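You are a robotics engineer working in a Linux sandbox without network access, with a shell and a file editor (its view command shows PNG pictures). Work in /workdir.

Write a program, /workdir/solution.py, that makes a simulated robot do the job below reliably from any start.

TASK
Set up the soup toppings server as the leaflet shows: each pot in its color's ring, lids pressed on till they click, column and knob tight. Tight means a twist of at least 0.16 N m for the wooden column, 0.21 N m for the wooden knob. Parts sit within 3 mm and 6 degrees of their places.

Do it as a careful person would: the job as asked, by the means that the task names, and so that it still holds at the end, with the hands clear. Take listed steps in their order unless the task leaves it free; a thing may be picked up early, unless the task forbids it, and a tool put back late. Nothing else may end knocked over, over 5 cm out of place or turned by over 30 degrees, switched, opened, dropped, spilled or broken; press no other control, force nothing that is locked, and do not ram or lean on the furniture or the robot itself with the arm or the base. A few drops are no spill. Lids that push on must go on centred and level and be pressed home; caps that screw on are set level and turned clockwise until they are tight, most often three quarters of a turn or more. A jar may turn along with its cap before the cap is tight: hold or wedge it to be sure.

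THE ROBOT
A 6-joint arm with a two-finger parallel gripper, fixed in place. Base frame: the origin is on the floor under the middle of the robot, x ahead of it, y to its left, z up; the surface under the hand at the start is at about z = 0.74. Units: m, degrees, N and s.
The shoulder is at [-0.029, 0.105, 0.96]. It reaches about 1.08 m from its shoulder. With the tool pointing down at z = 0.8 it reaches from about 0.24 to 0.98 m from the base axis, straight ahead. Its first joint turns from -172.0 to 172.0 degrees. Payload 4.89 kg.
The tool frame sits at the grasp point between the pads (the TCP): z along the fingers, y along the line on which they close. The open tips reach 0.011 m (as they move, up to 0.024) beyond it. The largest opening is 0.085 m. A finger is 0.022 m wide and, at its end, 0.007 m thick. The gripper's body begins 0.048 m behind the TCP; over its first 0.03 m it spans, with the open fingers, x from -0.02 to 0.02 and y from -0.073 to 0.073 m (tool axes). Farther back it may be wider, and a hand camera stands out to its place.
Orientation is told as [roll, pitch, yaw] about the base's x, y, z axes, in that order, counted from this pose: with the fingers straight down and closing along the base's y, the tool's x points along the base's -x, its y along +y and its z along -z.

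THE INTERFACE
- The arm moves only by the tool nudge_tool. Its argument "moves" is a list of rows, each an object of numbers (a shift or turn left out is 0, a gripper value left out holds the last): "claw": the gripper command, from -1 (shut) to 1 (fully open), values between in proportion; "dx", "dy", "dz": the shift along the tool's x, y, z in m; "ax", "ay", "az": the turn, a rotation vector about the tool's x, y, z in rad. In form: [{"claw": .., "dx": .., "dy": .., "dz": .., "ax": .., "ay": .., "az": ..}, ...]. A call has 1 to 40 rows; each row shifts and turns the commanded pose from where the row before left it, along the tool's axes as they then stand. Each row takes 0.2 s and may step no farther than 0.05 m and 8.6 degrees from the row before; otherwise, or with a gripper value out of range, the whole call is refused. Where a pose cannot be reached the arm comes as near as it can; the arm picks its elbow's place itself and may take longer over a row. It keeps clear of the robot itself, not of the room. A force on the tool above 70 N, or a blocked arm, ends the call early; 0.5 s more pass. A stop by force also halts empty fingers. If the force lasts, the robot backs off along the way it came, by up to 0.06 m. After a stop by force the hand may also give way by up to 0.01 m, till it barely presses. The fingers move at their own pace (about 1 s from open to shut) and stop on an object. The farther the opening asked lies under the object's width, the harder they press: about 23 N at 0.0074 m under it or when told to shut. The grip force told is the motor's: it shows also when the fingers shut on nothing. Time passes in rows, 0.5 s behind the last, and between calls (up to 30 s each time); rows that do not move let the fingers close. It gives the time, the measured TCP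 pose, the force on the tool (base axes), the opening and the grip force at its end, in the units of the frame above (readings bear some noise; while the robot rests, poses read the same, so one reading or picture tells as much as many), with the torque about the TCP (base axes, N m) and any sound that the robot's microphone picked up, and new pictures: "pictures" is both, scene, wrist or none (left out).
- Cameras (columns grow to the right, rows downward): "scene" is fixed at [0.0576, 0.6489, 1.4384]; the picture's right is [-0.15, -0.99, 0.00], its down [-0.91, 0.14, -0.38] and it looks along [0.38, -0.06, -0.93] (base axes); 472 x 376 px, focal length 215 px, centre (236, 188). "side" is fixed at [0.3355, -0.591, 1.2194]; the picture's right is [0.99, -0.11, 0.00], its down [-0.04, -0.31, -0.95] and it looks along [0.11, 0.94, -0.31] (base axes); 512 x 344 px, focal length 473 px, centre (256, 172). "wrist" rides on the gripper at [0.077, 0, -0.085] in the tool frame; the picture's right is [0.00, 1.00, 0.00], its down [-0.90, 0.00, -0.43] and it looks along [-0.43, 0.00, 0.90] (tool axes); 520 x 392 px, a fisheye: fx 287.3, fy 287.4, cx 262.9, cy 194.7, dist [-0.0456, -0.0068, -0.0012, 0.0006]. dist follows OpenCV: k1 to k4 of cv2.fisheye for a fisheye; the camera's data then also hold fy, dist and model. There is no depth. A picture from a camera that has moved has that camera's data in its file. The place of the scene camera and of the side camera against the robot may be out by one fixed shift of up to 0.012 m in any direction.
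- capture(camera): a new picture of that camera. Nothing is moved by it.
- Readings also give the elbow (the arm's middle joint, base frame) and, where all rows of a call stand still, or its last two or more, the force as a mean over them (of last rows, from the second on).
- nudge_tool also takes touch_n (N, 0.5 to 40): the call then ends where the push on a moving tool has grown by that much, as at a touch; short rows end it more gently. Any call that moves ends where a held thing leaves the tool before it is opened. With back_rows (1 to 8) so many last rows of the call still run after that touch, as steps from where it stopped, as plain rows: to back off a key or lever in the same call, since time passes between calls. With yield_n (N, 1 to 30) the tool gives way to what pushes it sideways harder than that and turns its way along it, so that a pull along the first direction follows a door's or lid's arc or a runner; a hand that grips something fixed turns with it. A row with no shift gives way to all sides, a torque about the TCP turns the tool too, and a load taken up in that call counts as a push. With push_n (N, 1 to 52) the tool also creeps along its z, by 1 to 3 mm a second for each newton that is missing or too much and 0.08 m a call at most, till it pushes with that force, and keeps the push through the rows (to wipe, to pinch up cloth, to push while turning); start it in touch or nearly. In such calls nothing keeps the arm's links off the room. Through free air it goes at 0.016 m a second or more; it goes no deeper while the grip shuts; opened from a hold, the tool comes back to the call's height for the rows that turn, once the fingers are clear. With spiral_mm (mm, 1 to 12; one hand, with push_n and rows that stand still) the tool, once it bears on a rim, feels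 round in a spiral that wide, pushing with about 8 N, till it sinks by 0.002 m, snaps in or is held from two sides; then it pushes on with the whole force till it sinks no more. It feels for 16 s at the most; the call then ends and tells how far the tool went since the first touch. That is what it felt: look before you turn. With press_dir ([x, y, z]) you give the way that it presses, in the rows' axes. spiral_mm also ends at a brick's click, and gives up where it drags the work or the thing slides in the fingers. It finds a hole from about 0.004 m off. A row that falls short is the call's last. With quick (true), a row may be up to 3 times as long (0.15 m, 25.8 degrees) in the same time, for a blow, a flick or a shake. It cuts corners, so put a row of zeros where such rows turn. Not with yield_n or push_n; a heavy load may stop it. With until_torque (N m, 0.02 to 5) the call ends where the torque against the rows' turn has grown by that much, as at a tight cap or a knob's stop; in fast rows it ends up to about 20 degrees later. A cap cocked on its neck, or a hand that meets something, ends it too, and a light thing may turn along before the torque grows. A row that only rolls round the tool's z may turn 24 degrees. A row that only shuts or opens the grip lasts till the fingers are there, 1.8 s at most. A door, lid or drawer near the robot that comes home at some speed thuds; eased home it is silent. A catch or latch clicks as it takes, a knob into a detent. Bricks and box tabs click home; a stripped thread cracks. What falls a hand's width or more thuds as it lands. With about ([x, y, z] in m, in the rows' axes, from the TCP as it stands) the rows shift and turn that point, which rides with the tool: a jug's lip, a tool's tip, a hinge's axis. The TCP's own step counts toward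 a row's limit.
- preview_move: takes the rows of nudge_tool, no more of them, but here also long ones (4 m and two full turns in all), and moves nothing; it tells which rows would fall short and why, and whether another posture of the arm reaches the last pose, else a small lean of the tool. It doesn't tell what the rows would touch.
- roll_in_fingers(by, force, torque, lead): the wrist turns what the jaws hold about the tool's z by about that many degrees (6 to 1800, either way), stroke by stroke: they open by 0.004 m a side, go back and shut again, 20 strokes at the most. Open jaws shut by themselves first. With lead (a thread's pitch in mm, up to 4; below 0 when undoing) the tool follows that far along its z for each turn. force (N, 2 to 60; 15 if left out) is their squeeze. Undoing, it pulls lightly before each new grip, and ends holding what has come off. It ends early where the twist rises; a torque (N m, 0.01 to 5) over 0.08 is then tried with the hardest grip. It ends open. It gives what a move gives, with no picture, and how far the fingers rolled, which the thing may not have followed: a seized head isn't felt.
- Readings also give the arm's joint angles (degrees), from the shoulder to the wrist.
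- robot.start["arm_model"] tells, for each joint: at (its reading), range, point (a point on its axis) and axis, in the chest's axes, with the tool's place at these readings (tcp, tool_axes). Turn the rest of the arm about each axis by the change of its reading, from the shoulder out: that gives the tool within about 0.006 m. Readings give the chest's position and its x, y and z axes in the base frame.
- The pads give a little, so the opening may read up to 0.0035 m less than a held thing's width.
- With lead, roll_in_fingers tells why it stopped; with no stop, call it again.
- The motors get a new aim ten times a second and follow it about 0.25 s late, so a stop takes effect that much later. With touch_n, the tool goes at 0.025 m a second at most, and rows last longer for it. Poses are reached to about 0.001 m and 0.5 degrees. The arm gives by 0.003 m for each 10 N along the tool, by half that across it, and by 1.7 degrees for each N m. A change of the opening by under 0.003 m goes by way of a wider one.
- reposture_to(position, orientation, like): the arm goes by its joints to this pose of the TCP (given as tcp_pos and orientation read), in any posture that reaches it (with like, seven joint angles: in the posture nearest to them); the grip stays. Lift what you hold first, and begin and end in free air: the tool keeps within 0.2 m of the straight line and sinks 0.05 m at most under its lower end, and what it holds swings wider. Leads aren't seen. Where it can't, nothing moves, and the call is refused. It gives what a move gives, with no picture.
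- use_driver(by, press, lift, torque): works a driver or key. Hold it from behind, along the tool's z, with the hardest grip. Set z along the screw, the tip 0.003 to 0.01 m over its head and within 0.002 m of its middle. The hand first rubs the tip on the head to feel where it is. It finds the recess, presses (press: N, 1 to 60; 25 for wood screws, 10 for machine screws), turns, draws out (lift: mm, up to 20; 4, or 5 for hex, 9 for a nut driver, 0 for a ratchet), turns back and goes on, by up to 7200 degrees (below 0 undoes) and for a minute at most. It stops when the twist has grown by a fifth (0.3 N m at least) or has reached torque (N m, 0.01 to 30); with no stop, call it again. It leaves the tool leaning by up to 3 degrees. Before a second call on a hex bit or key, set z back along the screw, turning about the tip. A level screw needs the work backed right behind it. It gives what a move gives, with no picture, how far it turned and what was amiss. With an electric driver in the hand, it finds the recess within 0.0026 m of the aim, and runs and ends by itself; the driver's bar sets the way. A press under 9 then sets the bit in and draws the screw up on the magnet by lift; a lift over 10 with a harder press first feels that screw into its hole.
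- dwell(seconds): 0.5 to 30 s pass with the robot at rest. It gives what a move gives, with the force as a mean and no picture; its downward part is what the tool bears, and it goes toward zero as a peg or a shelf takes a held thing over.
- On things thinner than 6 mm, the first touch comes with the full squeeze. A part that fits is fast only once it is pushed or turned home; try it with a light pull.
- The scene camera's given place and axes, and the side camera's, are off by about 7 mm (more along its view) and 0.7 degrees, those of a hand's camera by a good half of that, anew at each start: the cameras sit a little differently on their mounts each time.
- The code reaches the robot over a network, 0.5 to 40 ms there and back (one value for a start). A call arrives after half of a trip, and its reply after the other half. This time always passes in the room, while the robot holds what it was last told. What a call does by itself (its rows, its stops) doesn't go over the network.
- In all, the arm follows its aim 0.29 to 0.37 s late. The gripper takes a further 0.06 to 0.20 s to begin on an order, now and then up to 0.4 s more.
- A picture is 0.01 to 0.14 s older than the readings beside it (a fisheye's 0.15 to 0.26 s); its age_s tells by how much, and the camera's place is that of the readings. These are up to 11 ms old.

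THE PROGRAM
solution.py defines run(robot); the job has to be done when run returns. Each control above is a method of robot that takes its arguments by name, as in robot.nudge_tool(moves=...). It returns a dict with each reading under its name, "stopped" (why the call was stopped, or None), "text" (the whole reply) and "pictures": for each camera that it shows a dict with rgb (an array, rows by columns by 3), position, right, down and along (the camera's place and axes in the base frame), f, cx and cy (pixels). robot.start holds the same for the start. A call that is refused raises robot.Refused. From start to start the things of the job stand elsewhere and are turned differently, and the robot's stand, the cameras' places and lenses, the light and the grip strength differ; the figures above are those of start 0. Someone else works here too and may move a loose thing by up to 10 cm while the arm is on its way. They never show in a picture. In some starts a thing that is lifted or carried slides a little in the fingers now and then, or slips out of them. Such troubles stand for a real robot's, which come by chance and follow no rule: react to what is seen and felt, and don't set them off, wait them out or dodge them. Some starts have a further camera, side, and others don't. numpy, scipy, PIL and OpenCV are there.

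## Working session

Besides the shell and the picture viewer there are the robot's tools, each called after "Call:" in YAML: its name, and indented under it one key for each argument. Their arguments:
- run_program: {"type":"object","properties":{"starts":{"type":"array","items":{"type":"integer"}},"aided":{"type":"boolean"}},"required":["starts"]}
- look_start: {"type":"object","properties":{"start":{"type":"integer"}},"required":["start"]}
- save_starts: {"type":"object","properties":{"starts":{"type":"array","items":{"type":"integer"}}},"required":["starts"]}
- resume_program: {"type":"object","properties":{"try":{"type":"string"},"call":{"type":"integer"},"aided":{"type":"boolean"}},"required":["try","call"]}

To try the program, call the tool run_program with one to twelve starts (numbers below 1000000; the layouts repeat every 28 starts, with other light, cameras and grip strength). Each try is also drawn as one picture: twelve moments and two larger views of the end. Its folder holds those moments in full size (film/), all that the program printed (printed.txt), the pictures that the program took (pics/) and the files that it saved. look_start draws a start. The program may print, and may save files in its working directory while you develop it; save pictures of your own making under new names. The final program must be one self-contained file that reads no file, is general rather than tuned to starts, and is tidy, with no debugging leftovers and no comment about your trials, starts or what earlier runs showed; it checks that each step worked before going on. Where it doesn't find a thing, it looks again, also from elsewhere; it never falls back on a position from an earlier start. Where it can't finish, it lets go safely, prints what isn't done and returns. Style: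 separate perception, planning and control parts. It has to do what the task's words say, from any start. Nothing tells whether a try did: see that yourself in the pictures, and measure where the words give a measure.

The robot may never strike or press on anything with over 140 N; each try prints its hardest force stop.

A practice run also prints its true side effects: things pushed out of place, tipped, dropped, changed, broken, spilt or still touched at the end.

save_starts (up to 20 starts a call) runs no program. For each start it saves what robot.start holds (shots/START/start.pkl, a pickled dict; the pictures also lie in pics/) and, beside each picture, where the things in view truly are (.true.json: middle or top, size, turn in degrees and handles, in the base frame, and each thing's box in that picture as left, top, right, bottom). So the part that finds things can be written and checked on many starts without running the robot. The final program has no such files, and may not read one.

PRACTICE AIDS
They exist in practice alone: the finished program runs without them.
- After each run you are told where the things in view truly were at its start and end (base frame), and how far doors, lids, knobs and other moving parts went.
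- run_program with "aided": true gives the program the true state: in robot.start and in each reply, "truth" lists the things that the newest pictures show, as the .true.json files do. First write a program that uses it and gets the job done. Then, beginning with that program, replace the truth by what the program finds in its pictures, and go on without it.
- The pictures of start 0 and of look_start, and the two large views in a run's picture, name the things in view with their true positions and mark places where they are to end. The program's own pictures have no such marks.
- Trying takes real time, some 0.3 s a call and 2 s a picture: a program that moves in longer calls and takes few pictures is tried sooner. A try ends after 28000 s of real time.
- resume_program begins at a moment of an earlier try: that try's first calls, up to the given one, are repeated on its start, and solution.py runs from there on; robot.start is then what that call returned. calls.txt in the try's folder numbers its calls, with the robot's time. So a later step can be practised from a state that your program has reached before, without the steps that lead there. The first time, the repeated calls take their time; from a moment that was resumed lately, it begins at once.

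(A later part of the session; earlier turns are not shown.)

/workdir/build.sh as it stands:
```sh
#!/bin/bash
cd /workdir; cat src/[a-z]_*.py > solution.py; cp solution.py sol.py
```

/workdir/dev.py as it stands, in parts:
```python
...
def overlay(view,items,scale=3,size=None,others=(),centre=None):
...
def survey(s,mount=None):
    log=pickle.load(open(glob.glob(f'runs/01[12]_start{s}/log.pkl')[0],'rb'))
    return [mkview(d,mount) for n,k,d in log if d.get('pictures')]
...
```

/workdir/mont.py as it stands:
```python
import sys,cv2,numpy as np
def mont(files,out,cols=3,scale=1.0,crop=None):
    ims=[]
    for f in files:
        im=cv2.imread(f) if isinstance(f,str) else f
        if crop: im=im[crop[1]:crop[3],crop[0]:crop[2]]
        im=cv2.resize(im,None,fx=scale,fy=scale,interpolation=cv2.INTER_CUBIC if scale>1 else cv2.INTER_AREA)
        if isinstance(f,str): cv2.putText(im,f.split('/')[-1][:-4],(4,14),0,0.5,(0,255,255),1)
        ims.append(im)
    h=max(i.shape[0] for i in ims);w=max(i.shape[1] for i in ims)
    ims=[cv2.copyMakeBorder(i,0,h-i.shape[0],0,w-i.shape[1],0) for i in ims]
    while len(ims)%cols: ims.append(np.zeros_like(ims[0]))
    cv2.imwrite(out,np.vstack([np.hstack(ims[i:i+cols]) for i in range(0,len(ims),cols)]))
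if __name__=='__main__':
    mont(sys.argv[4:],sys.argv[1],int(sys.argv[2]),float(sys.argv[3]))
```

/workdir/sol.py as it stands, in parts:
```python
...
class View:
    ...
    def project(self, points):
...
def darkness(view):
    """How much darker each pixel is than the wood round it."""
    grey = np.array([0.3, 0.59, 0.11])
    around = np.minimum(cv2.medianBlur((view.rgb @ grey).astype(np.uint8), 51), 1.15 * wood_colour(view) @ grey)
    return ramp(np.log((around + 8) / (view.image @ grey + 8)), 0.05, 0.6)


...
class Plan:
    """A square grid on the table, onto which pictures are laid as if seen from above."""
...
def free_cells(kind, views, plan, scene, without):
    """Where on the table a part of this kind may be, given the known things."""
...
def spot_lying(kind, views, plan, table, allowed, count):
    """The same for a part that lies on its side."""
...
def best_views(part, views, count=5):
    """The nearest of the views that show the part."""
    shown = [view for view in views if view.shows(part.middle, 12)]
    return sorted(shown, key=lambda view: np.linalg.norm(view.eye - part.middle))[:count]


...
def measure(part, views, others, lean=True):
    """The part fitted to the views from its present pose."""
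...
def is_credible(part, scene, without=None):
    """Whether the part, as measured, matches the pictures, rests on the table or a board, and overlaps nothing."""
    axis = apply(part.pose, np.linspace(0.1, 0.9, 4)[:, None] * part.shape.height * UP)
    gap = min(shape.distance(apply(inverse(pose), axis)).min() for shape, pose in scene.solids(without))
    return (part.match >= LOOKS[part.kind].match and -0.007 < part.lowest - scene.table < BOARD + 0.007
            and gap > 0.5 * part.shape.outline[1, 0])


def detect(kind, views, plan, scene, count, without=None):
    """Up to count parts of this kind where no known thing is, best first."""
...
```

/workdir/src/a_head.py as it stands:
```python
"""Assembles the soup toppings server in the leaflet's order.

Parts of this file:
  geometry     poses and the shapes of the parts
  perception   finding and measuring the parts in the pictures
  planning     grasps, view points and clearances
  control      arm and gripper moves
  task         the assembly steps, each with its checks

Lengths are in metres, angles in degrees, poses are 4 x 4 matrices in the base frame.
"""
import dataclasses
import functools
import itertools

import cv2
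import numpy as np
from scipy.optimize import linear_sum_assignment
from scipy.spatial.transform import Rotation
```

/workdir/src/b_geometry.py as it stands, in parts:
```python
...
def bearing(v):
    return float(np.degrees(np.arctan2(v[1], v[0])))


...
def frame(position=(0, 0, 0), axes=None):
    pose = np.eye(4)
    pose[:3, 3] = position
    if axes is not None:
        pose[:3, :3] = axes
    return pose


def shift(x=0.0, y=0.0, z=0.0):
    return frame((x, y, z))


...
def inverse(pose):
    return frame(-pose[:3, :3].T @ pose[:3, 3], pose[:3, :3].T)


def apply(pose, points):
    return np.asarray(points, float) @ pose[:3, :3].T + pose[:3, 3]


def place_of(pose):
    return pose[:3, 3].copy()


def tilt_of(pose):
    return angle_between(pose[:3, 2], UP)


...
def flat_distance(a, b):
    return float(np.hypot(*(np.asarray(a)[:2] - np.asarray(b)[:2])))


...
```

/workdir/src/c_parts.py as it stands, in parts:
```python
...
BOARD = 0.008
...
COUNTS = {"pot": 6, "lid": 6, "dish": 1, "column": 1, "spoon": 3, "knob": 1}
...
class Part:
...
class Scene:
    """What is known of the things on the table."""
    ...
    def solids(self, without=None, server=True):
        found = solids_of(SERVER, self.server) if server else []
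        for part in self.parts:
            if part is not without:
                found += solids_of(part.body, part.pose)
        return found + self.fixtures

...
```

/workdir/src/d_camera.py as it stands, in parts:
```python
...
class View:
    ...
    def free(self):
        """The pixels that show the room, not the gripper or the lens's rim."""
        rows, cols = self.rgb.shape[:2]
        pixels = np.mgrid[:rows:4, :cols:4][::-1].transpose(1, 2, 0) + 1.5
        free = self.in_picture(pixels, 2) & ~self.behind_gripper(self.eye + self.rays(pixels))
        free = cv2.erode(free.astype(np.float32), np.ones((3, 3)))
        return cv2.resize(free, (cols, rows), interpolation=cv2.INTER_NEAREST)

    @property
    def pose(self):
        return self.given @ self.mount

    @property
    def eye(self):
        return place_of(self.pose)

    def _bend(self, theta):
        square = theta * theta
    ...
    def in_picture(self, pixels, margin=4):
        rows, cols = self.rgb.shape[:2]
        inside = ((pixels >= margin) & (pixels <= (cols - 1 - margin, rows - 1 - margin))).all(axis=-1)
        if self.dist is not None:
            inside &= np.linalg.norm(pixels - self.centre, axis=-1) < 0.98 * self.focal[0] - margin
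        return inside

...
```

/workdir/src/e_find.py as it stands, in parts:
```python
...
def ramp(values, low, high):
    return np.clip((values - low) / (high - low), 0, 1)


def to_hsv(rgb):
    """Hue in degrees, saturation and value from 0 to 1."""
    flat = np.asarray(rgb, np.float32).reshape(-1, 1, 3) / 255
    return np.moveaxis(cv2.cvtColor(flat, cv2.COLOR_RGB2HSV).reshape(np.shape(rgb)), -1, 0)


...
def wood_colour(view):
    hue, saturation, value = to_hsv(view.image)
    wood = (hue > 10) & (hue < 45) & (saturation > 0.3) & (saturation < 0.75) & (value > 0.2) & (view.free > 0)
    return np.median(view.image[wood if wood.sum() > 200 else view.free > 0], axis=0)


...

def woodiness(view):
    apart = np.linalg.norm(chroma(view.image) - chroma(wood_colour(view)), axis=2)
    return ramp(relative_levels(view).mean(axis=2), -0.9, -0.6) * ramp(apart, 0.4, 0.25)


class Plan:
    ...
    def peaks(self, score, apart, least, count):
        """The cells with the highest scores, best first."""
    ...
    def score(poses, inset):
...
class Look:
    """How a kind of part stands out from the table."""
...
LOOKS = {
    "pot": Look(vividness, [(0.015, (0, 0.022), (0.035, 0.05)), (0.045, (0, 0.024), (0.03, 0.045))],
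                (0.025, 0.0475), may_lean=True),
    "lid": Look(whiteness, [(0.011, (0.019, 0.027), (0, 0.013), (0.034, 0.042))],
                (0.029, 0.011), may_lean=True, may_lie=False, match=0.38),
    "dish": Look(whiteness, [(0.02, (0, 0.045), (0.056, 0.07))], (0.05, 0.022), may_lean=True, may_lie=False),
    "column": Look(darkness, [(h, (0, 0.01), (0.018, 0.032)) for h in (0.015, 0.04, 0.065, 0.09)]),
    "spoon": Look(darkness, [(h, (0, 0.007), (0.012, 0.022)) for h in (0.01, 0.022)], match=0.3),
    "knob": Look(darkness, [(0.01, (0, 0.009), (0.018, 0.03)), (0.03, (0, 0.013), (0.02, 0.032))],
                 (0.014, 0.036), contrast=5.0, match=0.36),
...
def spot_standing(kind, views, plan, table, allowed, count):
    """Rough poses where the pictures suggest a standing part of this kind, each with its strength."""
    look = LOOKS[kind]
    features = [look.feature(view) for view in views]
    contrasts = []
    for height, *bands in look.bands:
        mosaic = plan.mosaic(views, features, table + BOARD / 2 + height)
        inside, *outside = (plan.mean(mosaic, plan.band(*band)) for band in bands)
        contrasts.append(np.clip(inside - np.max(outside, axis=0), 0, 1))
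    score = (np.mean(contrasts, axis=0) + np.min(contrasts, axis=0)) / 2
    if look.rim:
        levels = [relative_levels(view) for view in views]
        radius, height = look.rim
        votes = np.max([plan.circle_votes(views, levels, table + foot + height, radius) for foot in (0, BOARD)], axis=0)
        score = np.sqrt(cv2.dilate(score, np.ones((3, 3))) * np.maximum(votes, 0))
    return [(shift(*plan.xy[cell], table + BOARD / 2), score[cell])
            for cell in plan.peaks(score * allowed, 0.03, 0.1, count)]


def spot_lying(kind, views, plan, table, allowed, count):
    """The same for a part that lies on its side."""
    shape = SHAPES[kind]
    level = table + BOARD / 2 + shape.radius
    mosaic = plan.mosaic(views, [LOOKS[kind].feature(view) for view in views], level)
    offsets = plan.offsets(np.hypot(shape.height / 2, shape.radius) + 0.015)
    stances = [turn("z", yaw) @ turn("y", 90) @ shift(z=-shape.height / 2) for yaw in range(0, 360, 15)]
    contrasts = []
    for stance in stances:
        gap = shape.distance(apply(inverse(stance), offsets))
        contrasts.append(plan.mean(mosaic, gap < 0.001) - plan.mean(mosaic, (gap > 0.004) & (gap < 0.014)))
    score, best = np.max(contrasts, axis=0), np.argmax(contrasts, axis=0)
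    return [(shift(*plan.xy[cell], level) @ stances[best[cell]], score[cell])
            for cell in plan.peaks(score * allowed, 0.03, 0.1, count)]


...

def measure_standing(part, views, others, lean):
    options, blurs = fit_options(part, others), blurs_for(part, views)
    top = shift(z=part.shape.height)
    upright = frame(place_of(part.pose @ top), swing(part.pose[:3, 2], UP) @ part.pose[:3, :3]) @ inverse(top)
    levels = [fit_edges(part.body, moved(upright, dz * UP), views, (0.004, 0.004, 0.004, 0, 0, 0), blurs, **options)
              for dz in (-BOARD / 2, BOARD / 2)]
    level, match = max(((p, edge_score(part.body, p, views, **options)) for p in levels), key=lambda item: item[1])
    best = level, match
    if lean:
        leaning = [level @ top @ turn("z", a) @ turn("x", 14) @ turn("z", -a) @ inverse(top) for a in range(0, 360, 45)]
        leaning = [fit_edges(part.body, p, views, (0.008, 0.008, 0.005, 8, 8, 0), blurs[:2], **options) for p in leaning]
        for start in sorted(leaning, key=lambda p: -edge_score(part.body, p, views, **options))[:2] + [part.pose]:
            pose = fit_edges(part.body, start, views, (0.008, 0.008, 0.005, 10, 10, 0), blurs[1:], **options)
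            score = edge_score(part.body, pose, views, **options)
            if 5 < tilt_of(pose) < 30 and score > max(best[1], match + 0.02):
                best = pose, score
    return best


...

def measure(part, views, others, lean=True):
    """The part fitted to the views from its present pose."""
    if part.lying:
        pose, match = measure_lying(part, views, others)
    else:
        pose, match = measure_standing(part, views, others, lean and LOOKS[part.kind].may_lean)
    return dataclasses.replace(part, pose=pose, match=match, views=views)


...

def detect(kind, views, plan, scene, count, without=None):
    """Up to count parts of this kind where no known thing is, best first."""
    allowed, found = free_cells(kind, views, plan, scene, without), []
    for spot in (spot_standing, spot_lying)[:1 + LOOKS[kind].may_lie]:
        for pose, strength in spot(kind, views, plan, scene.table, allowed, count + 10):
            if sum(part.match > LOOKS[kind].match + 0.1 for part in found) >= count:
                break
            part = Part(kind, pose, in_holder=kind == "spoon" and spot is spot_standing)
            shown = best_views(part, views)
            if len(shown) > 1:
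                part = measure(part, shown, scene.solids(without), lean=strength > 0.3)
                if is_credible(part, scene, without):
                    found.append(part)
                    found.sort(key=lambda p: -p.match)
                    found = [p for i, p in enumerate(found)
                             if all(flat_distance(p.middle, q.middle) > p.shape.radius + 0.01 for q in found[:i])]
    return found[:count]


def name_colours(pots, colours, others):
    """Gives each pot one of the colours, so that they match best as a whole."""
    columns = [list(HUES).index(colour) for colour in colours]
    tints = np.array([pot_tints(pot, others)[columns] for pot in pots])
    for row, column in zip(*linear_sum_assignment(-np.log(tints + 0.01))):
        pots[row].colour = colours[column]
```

```bash
cd /workdir && python3 - <<'E'
from dev import *
import cProfile,pstats
CAL=pickle.load(open('calib.pkl','rb'))
s=2;S,m=CAL[s];V=survey(s,m);_,L,P=pickle.load(open(f'v/scene{s}.pkl','rb'))
sc=Scene(S,L,[Part(k,p,c) for k,p,c in P]);plan=Plan(place_of(S),.72)
ims=[]
for pose,st in spot_lying('knob',V,plan,.74,free_cells('knob',V,plan,sc,None),8):
    p=Part('knob',pose);vs=best_views(p,V)
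    if len(vs)<2: continue
    q=measure(p,vs,sc.solids());print(p.middle,round(st,2),len(vs),q.middle,round(q.match,2),round(tilt_of(q.pose)),q.lowest,is_credible(q,sc))
    if flat_distance(q.middle,[.85,.39])<.03: ims+=[overlay(v,[(q.body,q.pose)],4,260) for v in vs]
if ims: mont(ims,'v/a.png',5,1)
sc=Scene(S,L)
def f():
    for kind,n in COUNTS.items(): sc.parts+=detect(kind,V,plan,sc,n)
cProfile.run('f()','/tmp/prof');pstats.Stats('/tmp/prof').sort_stats('cumtime').print_stats(28)
E
```

```text
[0.095  0.4476 0.758 ] 0.47 3 [0.0995 0.4519 0.7362] 0.37 116 0.7157537547048634 False
[0.7675 0.2576 0.758 ] 0.46 4 [0.7727 0.2639 0.7523] 0.34 76 0.7379366560192872 False
[0.215  0.1926 0.758 ] 0.42 3 [0.2134 0.1836 0.7573] 0.21 89 0.7433705874154658 False
[0.2425 0.3151 0.758 ] 0.42 5 [0.2485 0.3266 0.7409] 0.29 104 0.7229615867708943 False
[0.135  0.8576 0.758 ] 0.41 3 [0.149  0.8627 0.7505] 0.37 86 0.7368089068371585 False
[0.0575 0.7251 0.758 ] 0.41 4 [0.0545 0.7315 0.7427] 0.32 126 0.7207962109599428 False
Mon Dec 21 20:16:32 2026    /tmp/prof

         5675391 function calls (5669941 primitive calls) in 84.736 seconds

   Ordered by: cumulative time
   List reduced from 281 to 28 due to restriction <28>

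   ncalls  tottime  percall  cumtime  percall filename:lineno(function)
        1    0.000    0.000   84.840   84.840 {built-in method builtins.exec}
        1    0.000    0.000   84.839   84.839 <string>:1(<module>)
        1    0.000    0.000   84.839   84.839 <stdin>:14(f)
        6    0.072    0.012   84.839   14.140 /workdir/sol.py:928(detect)
       37    0.001    0.000   48.595    1.313 /workdir/sol.py:874(measure)
     1046    0.129    0.000   40.321    0.039 /workdir/sol.py:478(edge_probes)
      249    1.515    0.006   35.975    0.144 /workdir/sol.py:494(fit_edges)
       29    0.016    0.001   34.842    1.201 /workdir/sol.py:842(measure_standing)
     4170    0.803    0.000   26.986    0.006 /workdir/sol.py:411(visible_edges)
        4    0.091    0.023   13.963    3.491 /workdir/sol.py:805(spot_lying)
        8    0.007    0.001   13.746    1.718 /workdir/sol.py:861(measure_lying)
     4123    3.320    0.001   13.198    0.003 /workdir/sol.py:435(__init__)
        6    0.071    0.012   12.505    2.084 /workdir/sol.py:786(spot_standing)
   294688   11.471    0.000   11.471    0.000 {method 'reduce' of 'numpy.ufunc' objects}
      470    0.012    0.000   10.697    0.023 /workdir/sol.py:644(_filter)
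      223    0.500    0.002   10.630    0.048 /workdir/sol.py:653(mean)
      470   10.520    0.022   10.520    0.022 {filter2D}
     8046    4.440    0.001   10.445    0.001 /workdir/sol.py:135(hides)
      249    0.005    0.000    9.594    0.039 /workdir/sol.py:487(edge_score)
        6    0.824    0.137    9.241    1.540 /workdir/sol.py:775(free_cells)
     4400    2.685    0.001    9.080    0.002 /workdir/sol.py:149(edges)
      364    2.433    0.007    5.928    0.016 /workdir/sol.py:581(wood_colour)
     4814    0.070    0.000    5.629    0.001 /workdir/sol.py:398(shows)
       84    0.237    0.003    5.299    0.063 /workdir/sol.py:610(woodiness)
      420    0.569    0.001    4.611    0.011 /workdir/sol.py:630(lay)
    13209    4.511    0.000    4.511    0.000 {remap}
        8    0.373    0.047    4.440    0.555 /workdir/sol.py:661(circle_votes)
```

```bash
cd /workdir && python3 - <<'E'
from dev import *
CAL=pickle.load(open('calib.pkl','rb'))
ims=[]
for s,xy in [(2,(.85,.39)),(8,(.668,0)),(9,(.685,.206)),(3,(.856,.134))]:
    S,m=CAL[s];V=survey(s,m)
    p=Part('knob',shift(*xy,.74));v=best_views(p,V)[0]
    u=v.project(p.middle).astype(int)
    im=cv2.GaussianBlur(v.rgb.astype(np.float32),(0,0),1.2)
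    red=np.log((im[...,0]+4)/(im[...,1]+4));r8=np.uint8(np.clip(red*300,0,255));red=(r8.astype(float)-cv2.medianBlur(r8,51))/300
    crop=lambda a: cv2.resize(cv2.copyMakeBorder(a,80,80,80,80,0)[u[1]:u[1]+160,u[0]:u[0]+160],None,fx=2,fy=2)
    g=lambda a: cv2.cvtColor(np.uint8(np.clip(a,0,1)*255),cv2.COLOR_GRAY2BGR)
    ims+=[crop(v.rgb[:,:,::-1]),crop(g(red*4)),crop(g(darkness(v)))]
mont(ims,'v/a.png',6,1)
E
```

```text
(no output)
```

View /workdir/v/a.png

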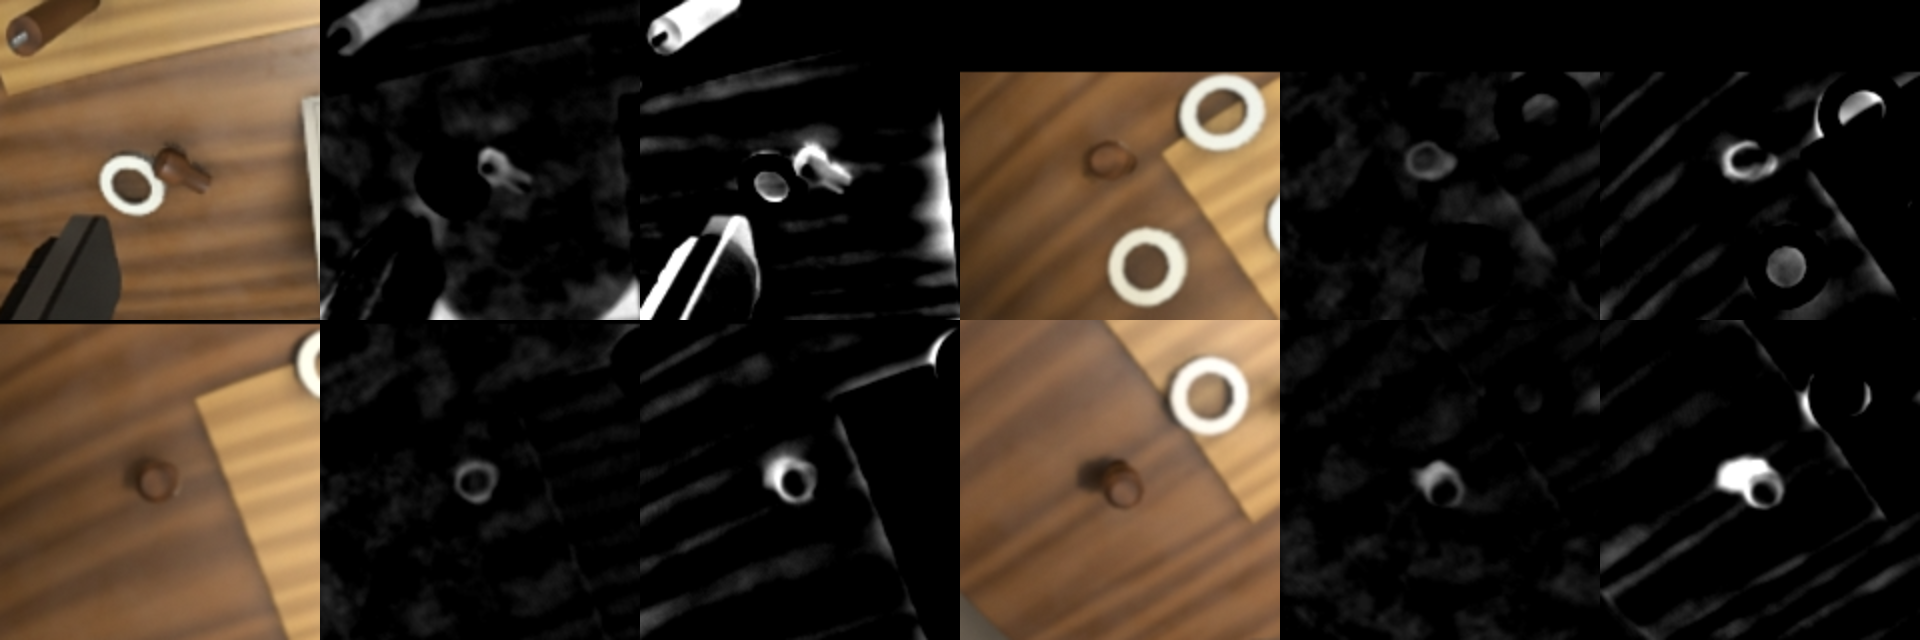

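```bash
cd /workdir && python3 - <<'E'
p='src/e_find.py';s=open(p).read()
s=s.replace('''    hue, saturation, value = to_hsv(view.image)
    wood = (hue > 10) & (hue < 45) & (saturation > 0.3) & (saturation < 0.75) & (value > 0.2) & (view.free > 0)
    return np.median(view.image[wood if wood.sum() > 200 else view.free > 0], axis=0)''','''    rgb = view.image[::5, ::5][view.free[::5, ::5] > 0]
    hue, saturation, value = to_hsv(rgb)
    wood = (hue > 10) & (hue < 45) & (saturation > 0.3) & (saturation < 0.75) & (value > 0.2)
    return np.median(rgb[wood] if wood.sum() > 20 else rgb, axis=0)''')
s=s.replace('''def woodiness(view):''','''def dark_wood(view):
    """How much each pixel is both darker and redder than the wood round it; a shadow is only darker."""
    red, green, _ = cv2.split(cv2.GaussianBlur(view.image, (0, 0), 1.0) + 4)
    ratio = np.clip(300 * np.log(red / green), 0, 255).astype(np.uint8)
    return np.sqrt(darkness(view) * ramp((ratio.astype(float) - cv2.medianBlur(ratio, 51)) / 300, 0.01, 0.11))


@functools.lru_cache(maxsize=32)
def woodiness(view):''')
s=s.replace('"column": Look(darkness','"column": Look(dark_wood').replace('"knob": Look(darkness','"knob": Look(dark_wood').replace('"spoon": Look(darkness','"spoon": Look(dark_wood')
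s=s.replace('''    if lean:
        leaning''','''    if LOOKS[part.kind].may_lean and 0.15 < match < level_enough:
        leaning''').replace('def measure_standing(part, views, others, lean):','def measure_standing(part, views, others, level_enough):')
s=s.replace('''def measure(part, views, others, lean=True):
    """The part fitted to the views from its present pose."""''','''def measure(part, views, others, level_enough=1.0):
    """The part fitted to the views from its present pose; no lean is tried if it matches that well when level."""''')
s=s.replace('others, lean and LOOKS[part.kind].may_lean)','others, level_enough)')
a=s.index('def detect(');b=s.index('def name_colours')
s=s[:a]+'''def detect(kind, views, plan, scene, count, without=None):
    """Up to count parts of this kind where no known thing is, best first."""
    look, others = LOOKS[kind], scene.solids(without)
    allowed, found = free_cells(kind, views, plan, scene, without), []
    masked = [view.masked(others) for view in views]
    for spot in (spot_standing, spot_lying)[:1 + look.may_lie]:
        if len(found) >= count:
            break
        for pose in spot(kind, masked, plan, scene.table, allowed, count + 6):
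            part = Part(kind, pose, in_holder=kind == "spoon" and spot is spot_standing)
            shown = best_views(part, views)
            if len(shown) < 2:
                continue
            part = measure(part, shown, others, look.match + 0.08)
            if is_credible(part, scene, without):
                found = sorted(found + [part], key=lambda p: -p.match)
                found = [p for i, p in enumerate(found)
                         if all(flat_distance(p.middle, q.middle) > p.shape.radius + 0.01 for q in found[:i])]
            if len(found) >= count and found[count - 1].match > look.match + 0.05:
                break
    return found[:count]


'''+s[b:]
s=s.replace('''    return [(shift(*plan.xy[cell], table + BOARD / 2), score[cell])
            for cell in plan.peaks(score * allowed, 0.03, 0.1, count)]''','''    return [shift(*plan.xy[cell], table + BOARD / 2) for cell in plan.peaks(score * allowed, 0.03, 0.1, count)]''')
s=s.replace('''    return [(shift(*plan.xy[cell], level) @ stances[best[cell]], score[cell])
            for cell in plan.peaks(score * allowed, 0.03, 0.1, count)]''','''    return [shift(*plan.xy[cell], level) @ stances[best[cell]] for cell in plan.peaks(score * allowed, 0.03, 0.2, count)]''')
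s=s.replace('a standing part of this kind, each with its strength.','a standing part of this kind, best first.')
s=s.replace('for yaw in range(0, 360, 15)]','for yaw in range(0, 360, 20)]')
open(p,'w').write(s)
p='src/d_camera.py';s=open(p).read()
s=s.replace('''    @property
    def pose(self):''','''    def masked(self, solids):
        """This view without the pixels that the solids cover."""
        view = copy.copy(self)
        view.free = self.free.copy()
        for shape, pose in solids:
            pixels = self.project(apply(pose, shape.hull))
            if self.in_picture(pixels).any():
                cv2.fillConvexPoly(view.free, cv2.convexHull(pixels.astype(np.int32)), 0)
        return view

    def from_tool(self):
        """This view with the tool's frame in place of the base frame."""
        view = copy.copy(self)
        view.given, view.tool = inverse(self.tool) @ self.given, np.eye(4)
        return view

    @property
    def pose(self):''',1)
open(p,'w').write(s)
p='src/a_head.py';s=open(p).read()
s=s.replace('import dataclasses','import copy\nimport dataclasses')
open(p,'w').write(s)
E
./build.sh;(S='SURV[::2]' OMP_NUM_THREADS=1 python3 - < t_surv.py > /tmp/a.txt 2>&1 & S='SURV[1::2]' OMP_NUM_THREADS=1 python3 - < t_surv.py > /tmp/b.txt 2>&1; wait); cat /tmp/a.txt /tmp/b.txt
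```

```text
1 pot: 68 64 62 61 58 56 lid: 82(4,t0/0) 79 79 78 ?77 75 dish: 57 column: ?76 spoon: 59 58 55 knob: ?56[0.805 0.117 0.739]t0 28s
3 pot: 59(4,t0/0) 47 47 45 42 41 lid: 68 68 66 ?66 63 63 dish: 41 column: ?64 spoon: 42 38 37 knob: ?41[0.856 0.134 0.739]t0 33s
5 pot: 52 49 48 47 47 46 lid: 73 70 68 ?68 67 58 dish: 44 column: ?63 spoon: 54 45 43 knob: ?51[0.868 0.356 0.739]t0 31s
7 pot: 64 63 60 55 54 43(1,t16/0) lid: 80(3,t0/0) 79 77 75 74 ?73 dish: 45 column: ?70 spoon: 60 50 46 knob: ?60[0.764 0.349 0.747]t0 29s
9 pot: 52 51 49(3,t0/0) 48 45 42 lid: ?70 69 66 65 62 53 dish: 43 column: ?59 spoon: 48 ?43 42 knob: ?42[0.685 0.206 0.739]t0 34s
11 pot: 61 58 58 54 52 42 lid: 76 ?74 74 72 69 55 dish: 51 column: ?68 spoon: 56 48 40 knob: ?57[0.746 0.23  0.747]t0 27s
19 pot: 66 65 61 60 60 47(1,t12/0) lid: 80 80 79 77 69(4,t9/0) ?60 dish: 55 column: ?65 spoon: 65 55 54 knob: ?56[ 0.71 -0.34  0.74]t0 22s
2 pot: 69 66 63 61 58 57 lid: 80 75 ?75 74 64(2,t10/0) 64 dish: 53 column: ?76 spoon: 63 57 53 knob: 38s
4 pot: 64 58 57(6,t0/0) 56 50 47 lid: 83(4,t0/0) 75 71 61(3,t9/0) 61(3,t0/0) ?56 dish: 51 column: ?72 spoon: ?59 56 49 knob: ?53[0.86  0.351 0.739]t0 36s
6 pot: 67 66 66 62 58 41(8,t0/94) lid: ?79 79 78 75 73 73 dish: 42 column: ?72 spoon: 65 62 48 knob: ?60[0.814 0.409 0.747]t0 38s
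8 pot: 55(3,t0/0) 54 52 51(4,t0/0) 46 41(1,t11/0) lid: 74 69 69 ?68 68 66 dish: 45 column: ?65 spoon: 52 45 39 knob: ?41[ 0.668 -0.006  0.739]t0 29s
10 pot: 58 56 55 54 54 40 lid: 75 75 74 ?73 72 71 dish: 49 column: ?65 spoon: 50 44 41 knob: ?47[0.896 0.261 0.747]t0 27s
12 pot: 67 63 58 57 56 53(3,t0/0) lid: 80 77 76 76 ?73 55(2,t11/0) dish: 55 column: ?65 spoon: 59 47 37 knob: ?52[0.747 0.229 0.739]t0 23s
16 pot: 65 60 60 60 58 58 lid: 77 76 74 73 ?69 52(2,t12/0) dish: 49 column: ?72 spoon: 55 49 42 knob: ?61[0.612 0.267 0.747]t0 24s
21 pot: 64 59 59 57 56 54 lid: 76 ?75 74 73 72 56(1,t10/0) dish: 46 column: ?74 spoon: 59 58 41 knob: ?52[1.036 0.27  0.74 ]t0 21s
```

```bash
cd /workdir && sed -i 's/"spoon": Look(dark_wood/"spoon": Look(darkness/' src/e_find.py && ./build.sh && python3 - <<'E'
from dev import *
CAL=pickle.load(open('calib.pkl','rb'))
s=2;S,m=CAL[s];V=survey(s,m);_,L,P=pickle.load(open(f'v/scene{s}.pkl','rb'))
sc=Scene(S,L,[Part(k,p,c) for k,p,c in P]);plan=Plan(place_of(S),.72)
ims=[];M=[v.masked(sc.solids()) for v in V]
for pose in spot_lying('knob',M,plan,.74,free_cells('knob',V,plan,sc,None),8):
    p=Part('knob',pose);vs=best_views(p,V)
    if len(vs)<2: continue
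    q=measure(p,vs,sc.solids());print(p.middle,bearing(p.pose[:3,2]),len(vs),q.middle,round(q.match,2),round(tilt_of(q.pose)),q.lowest,is_credible(q,sc))
    if flat_distance(q.middle,[.85,.39])<.03: ims+=[overlay(v,[(q.body,q.pose)],4,260) for v in vs]+[overlay(v,[(q.body,p.pose)],4,260) for v in vs]
if ims: mont(ims,'v/a.png',5,1)
E
```

```text
[0.2425 0.3176 0.758 ] 0.0 5 [0.2528 0.3238 0.742 ] 0.35 103 0.7243577251504012 False
[0.855  0.3901 0.758 ] 119.99999999999999 5 [0.8573 0.4087 0.7465] 0.4 88 0.732582776083908 False
[ 0.53   -0.1674  0.758 ] 59.99999999999999 2 [ 0.5362 -0.1755  0.7411] 0.21 117 0.720484173335978 False
[0.23   0.7226 0.758 ] -80.00000000000003 3 [0.2424 0.7152 0.7471] 0.39 115 0.7267787650644895 False
[0.8375 0.4151 0.758 ] -59.99999999999999 5 [0.8558 0.4089 0.7502] 0.41 79 0.737112789418788 True
```

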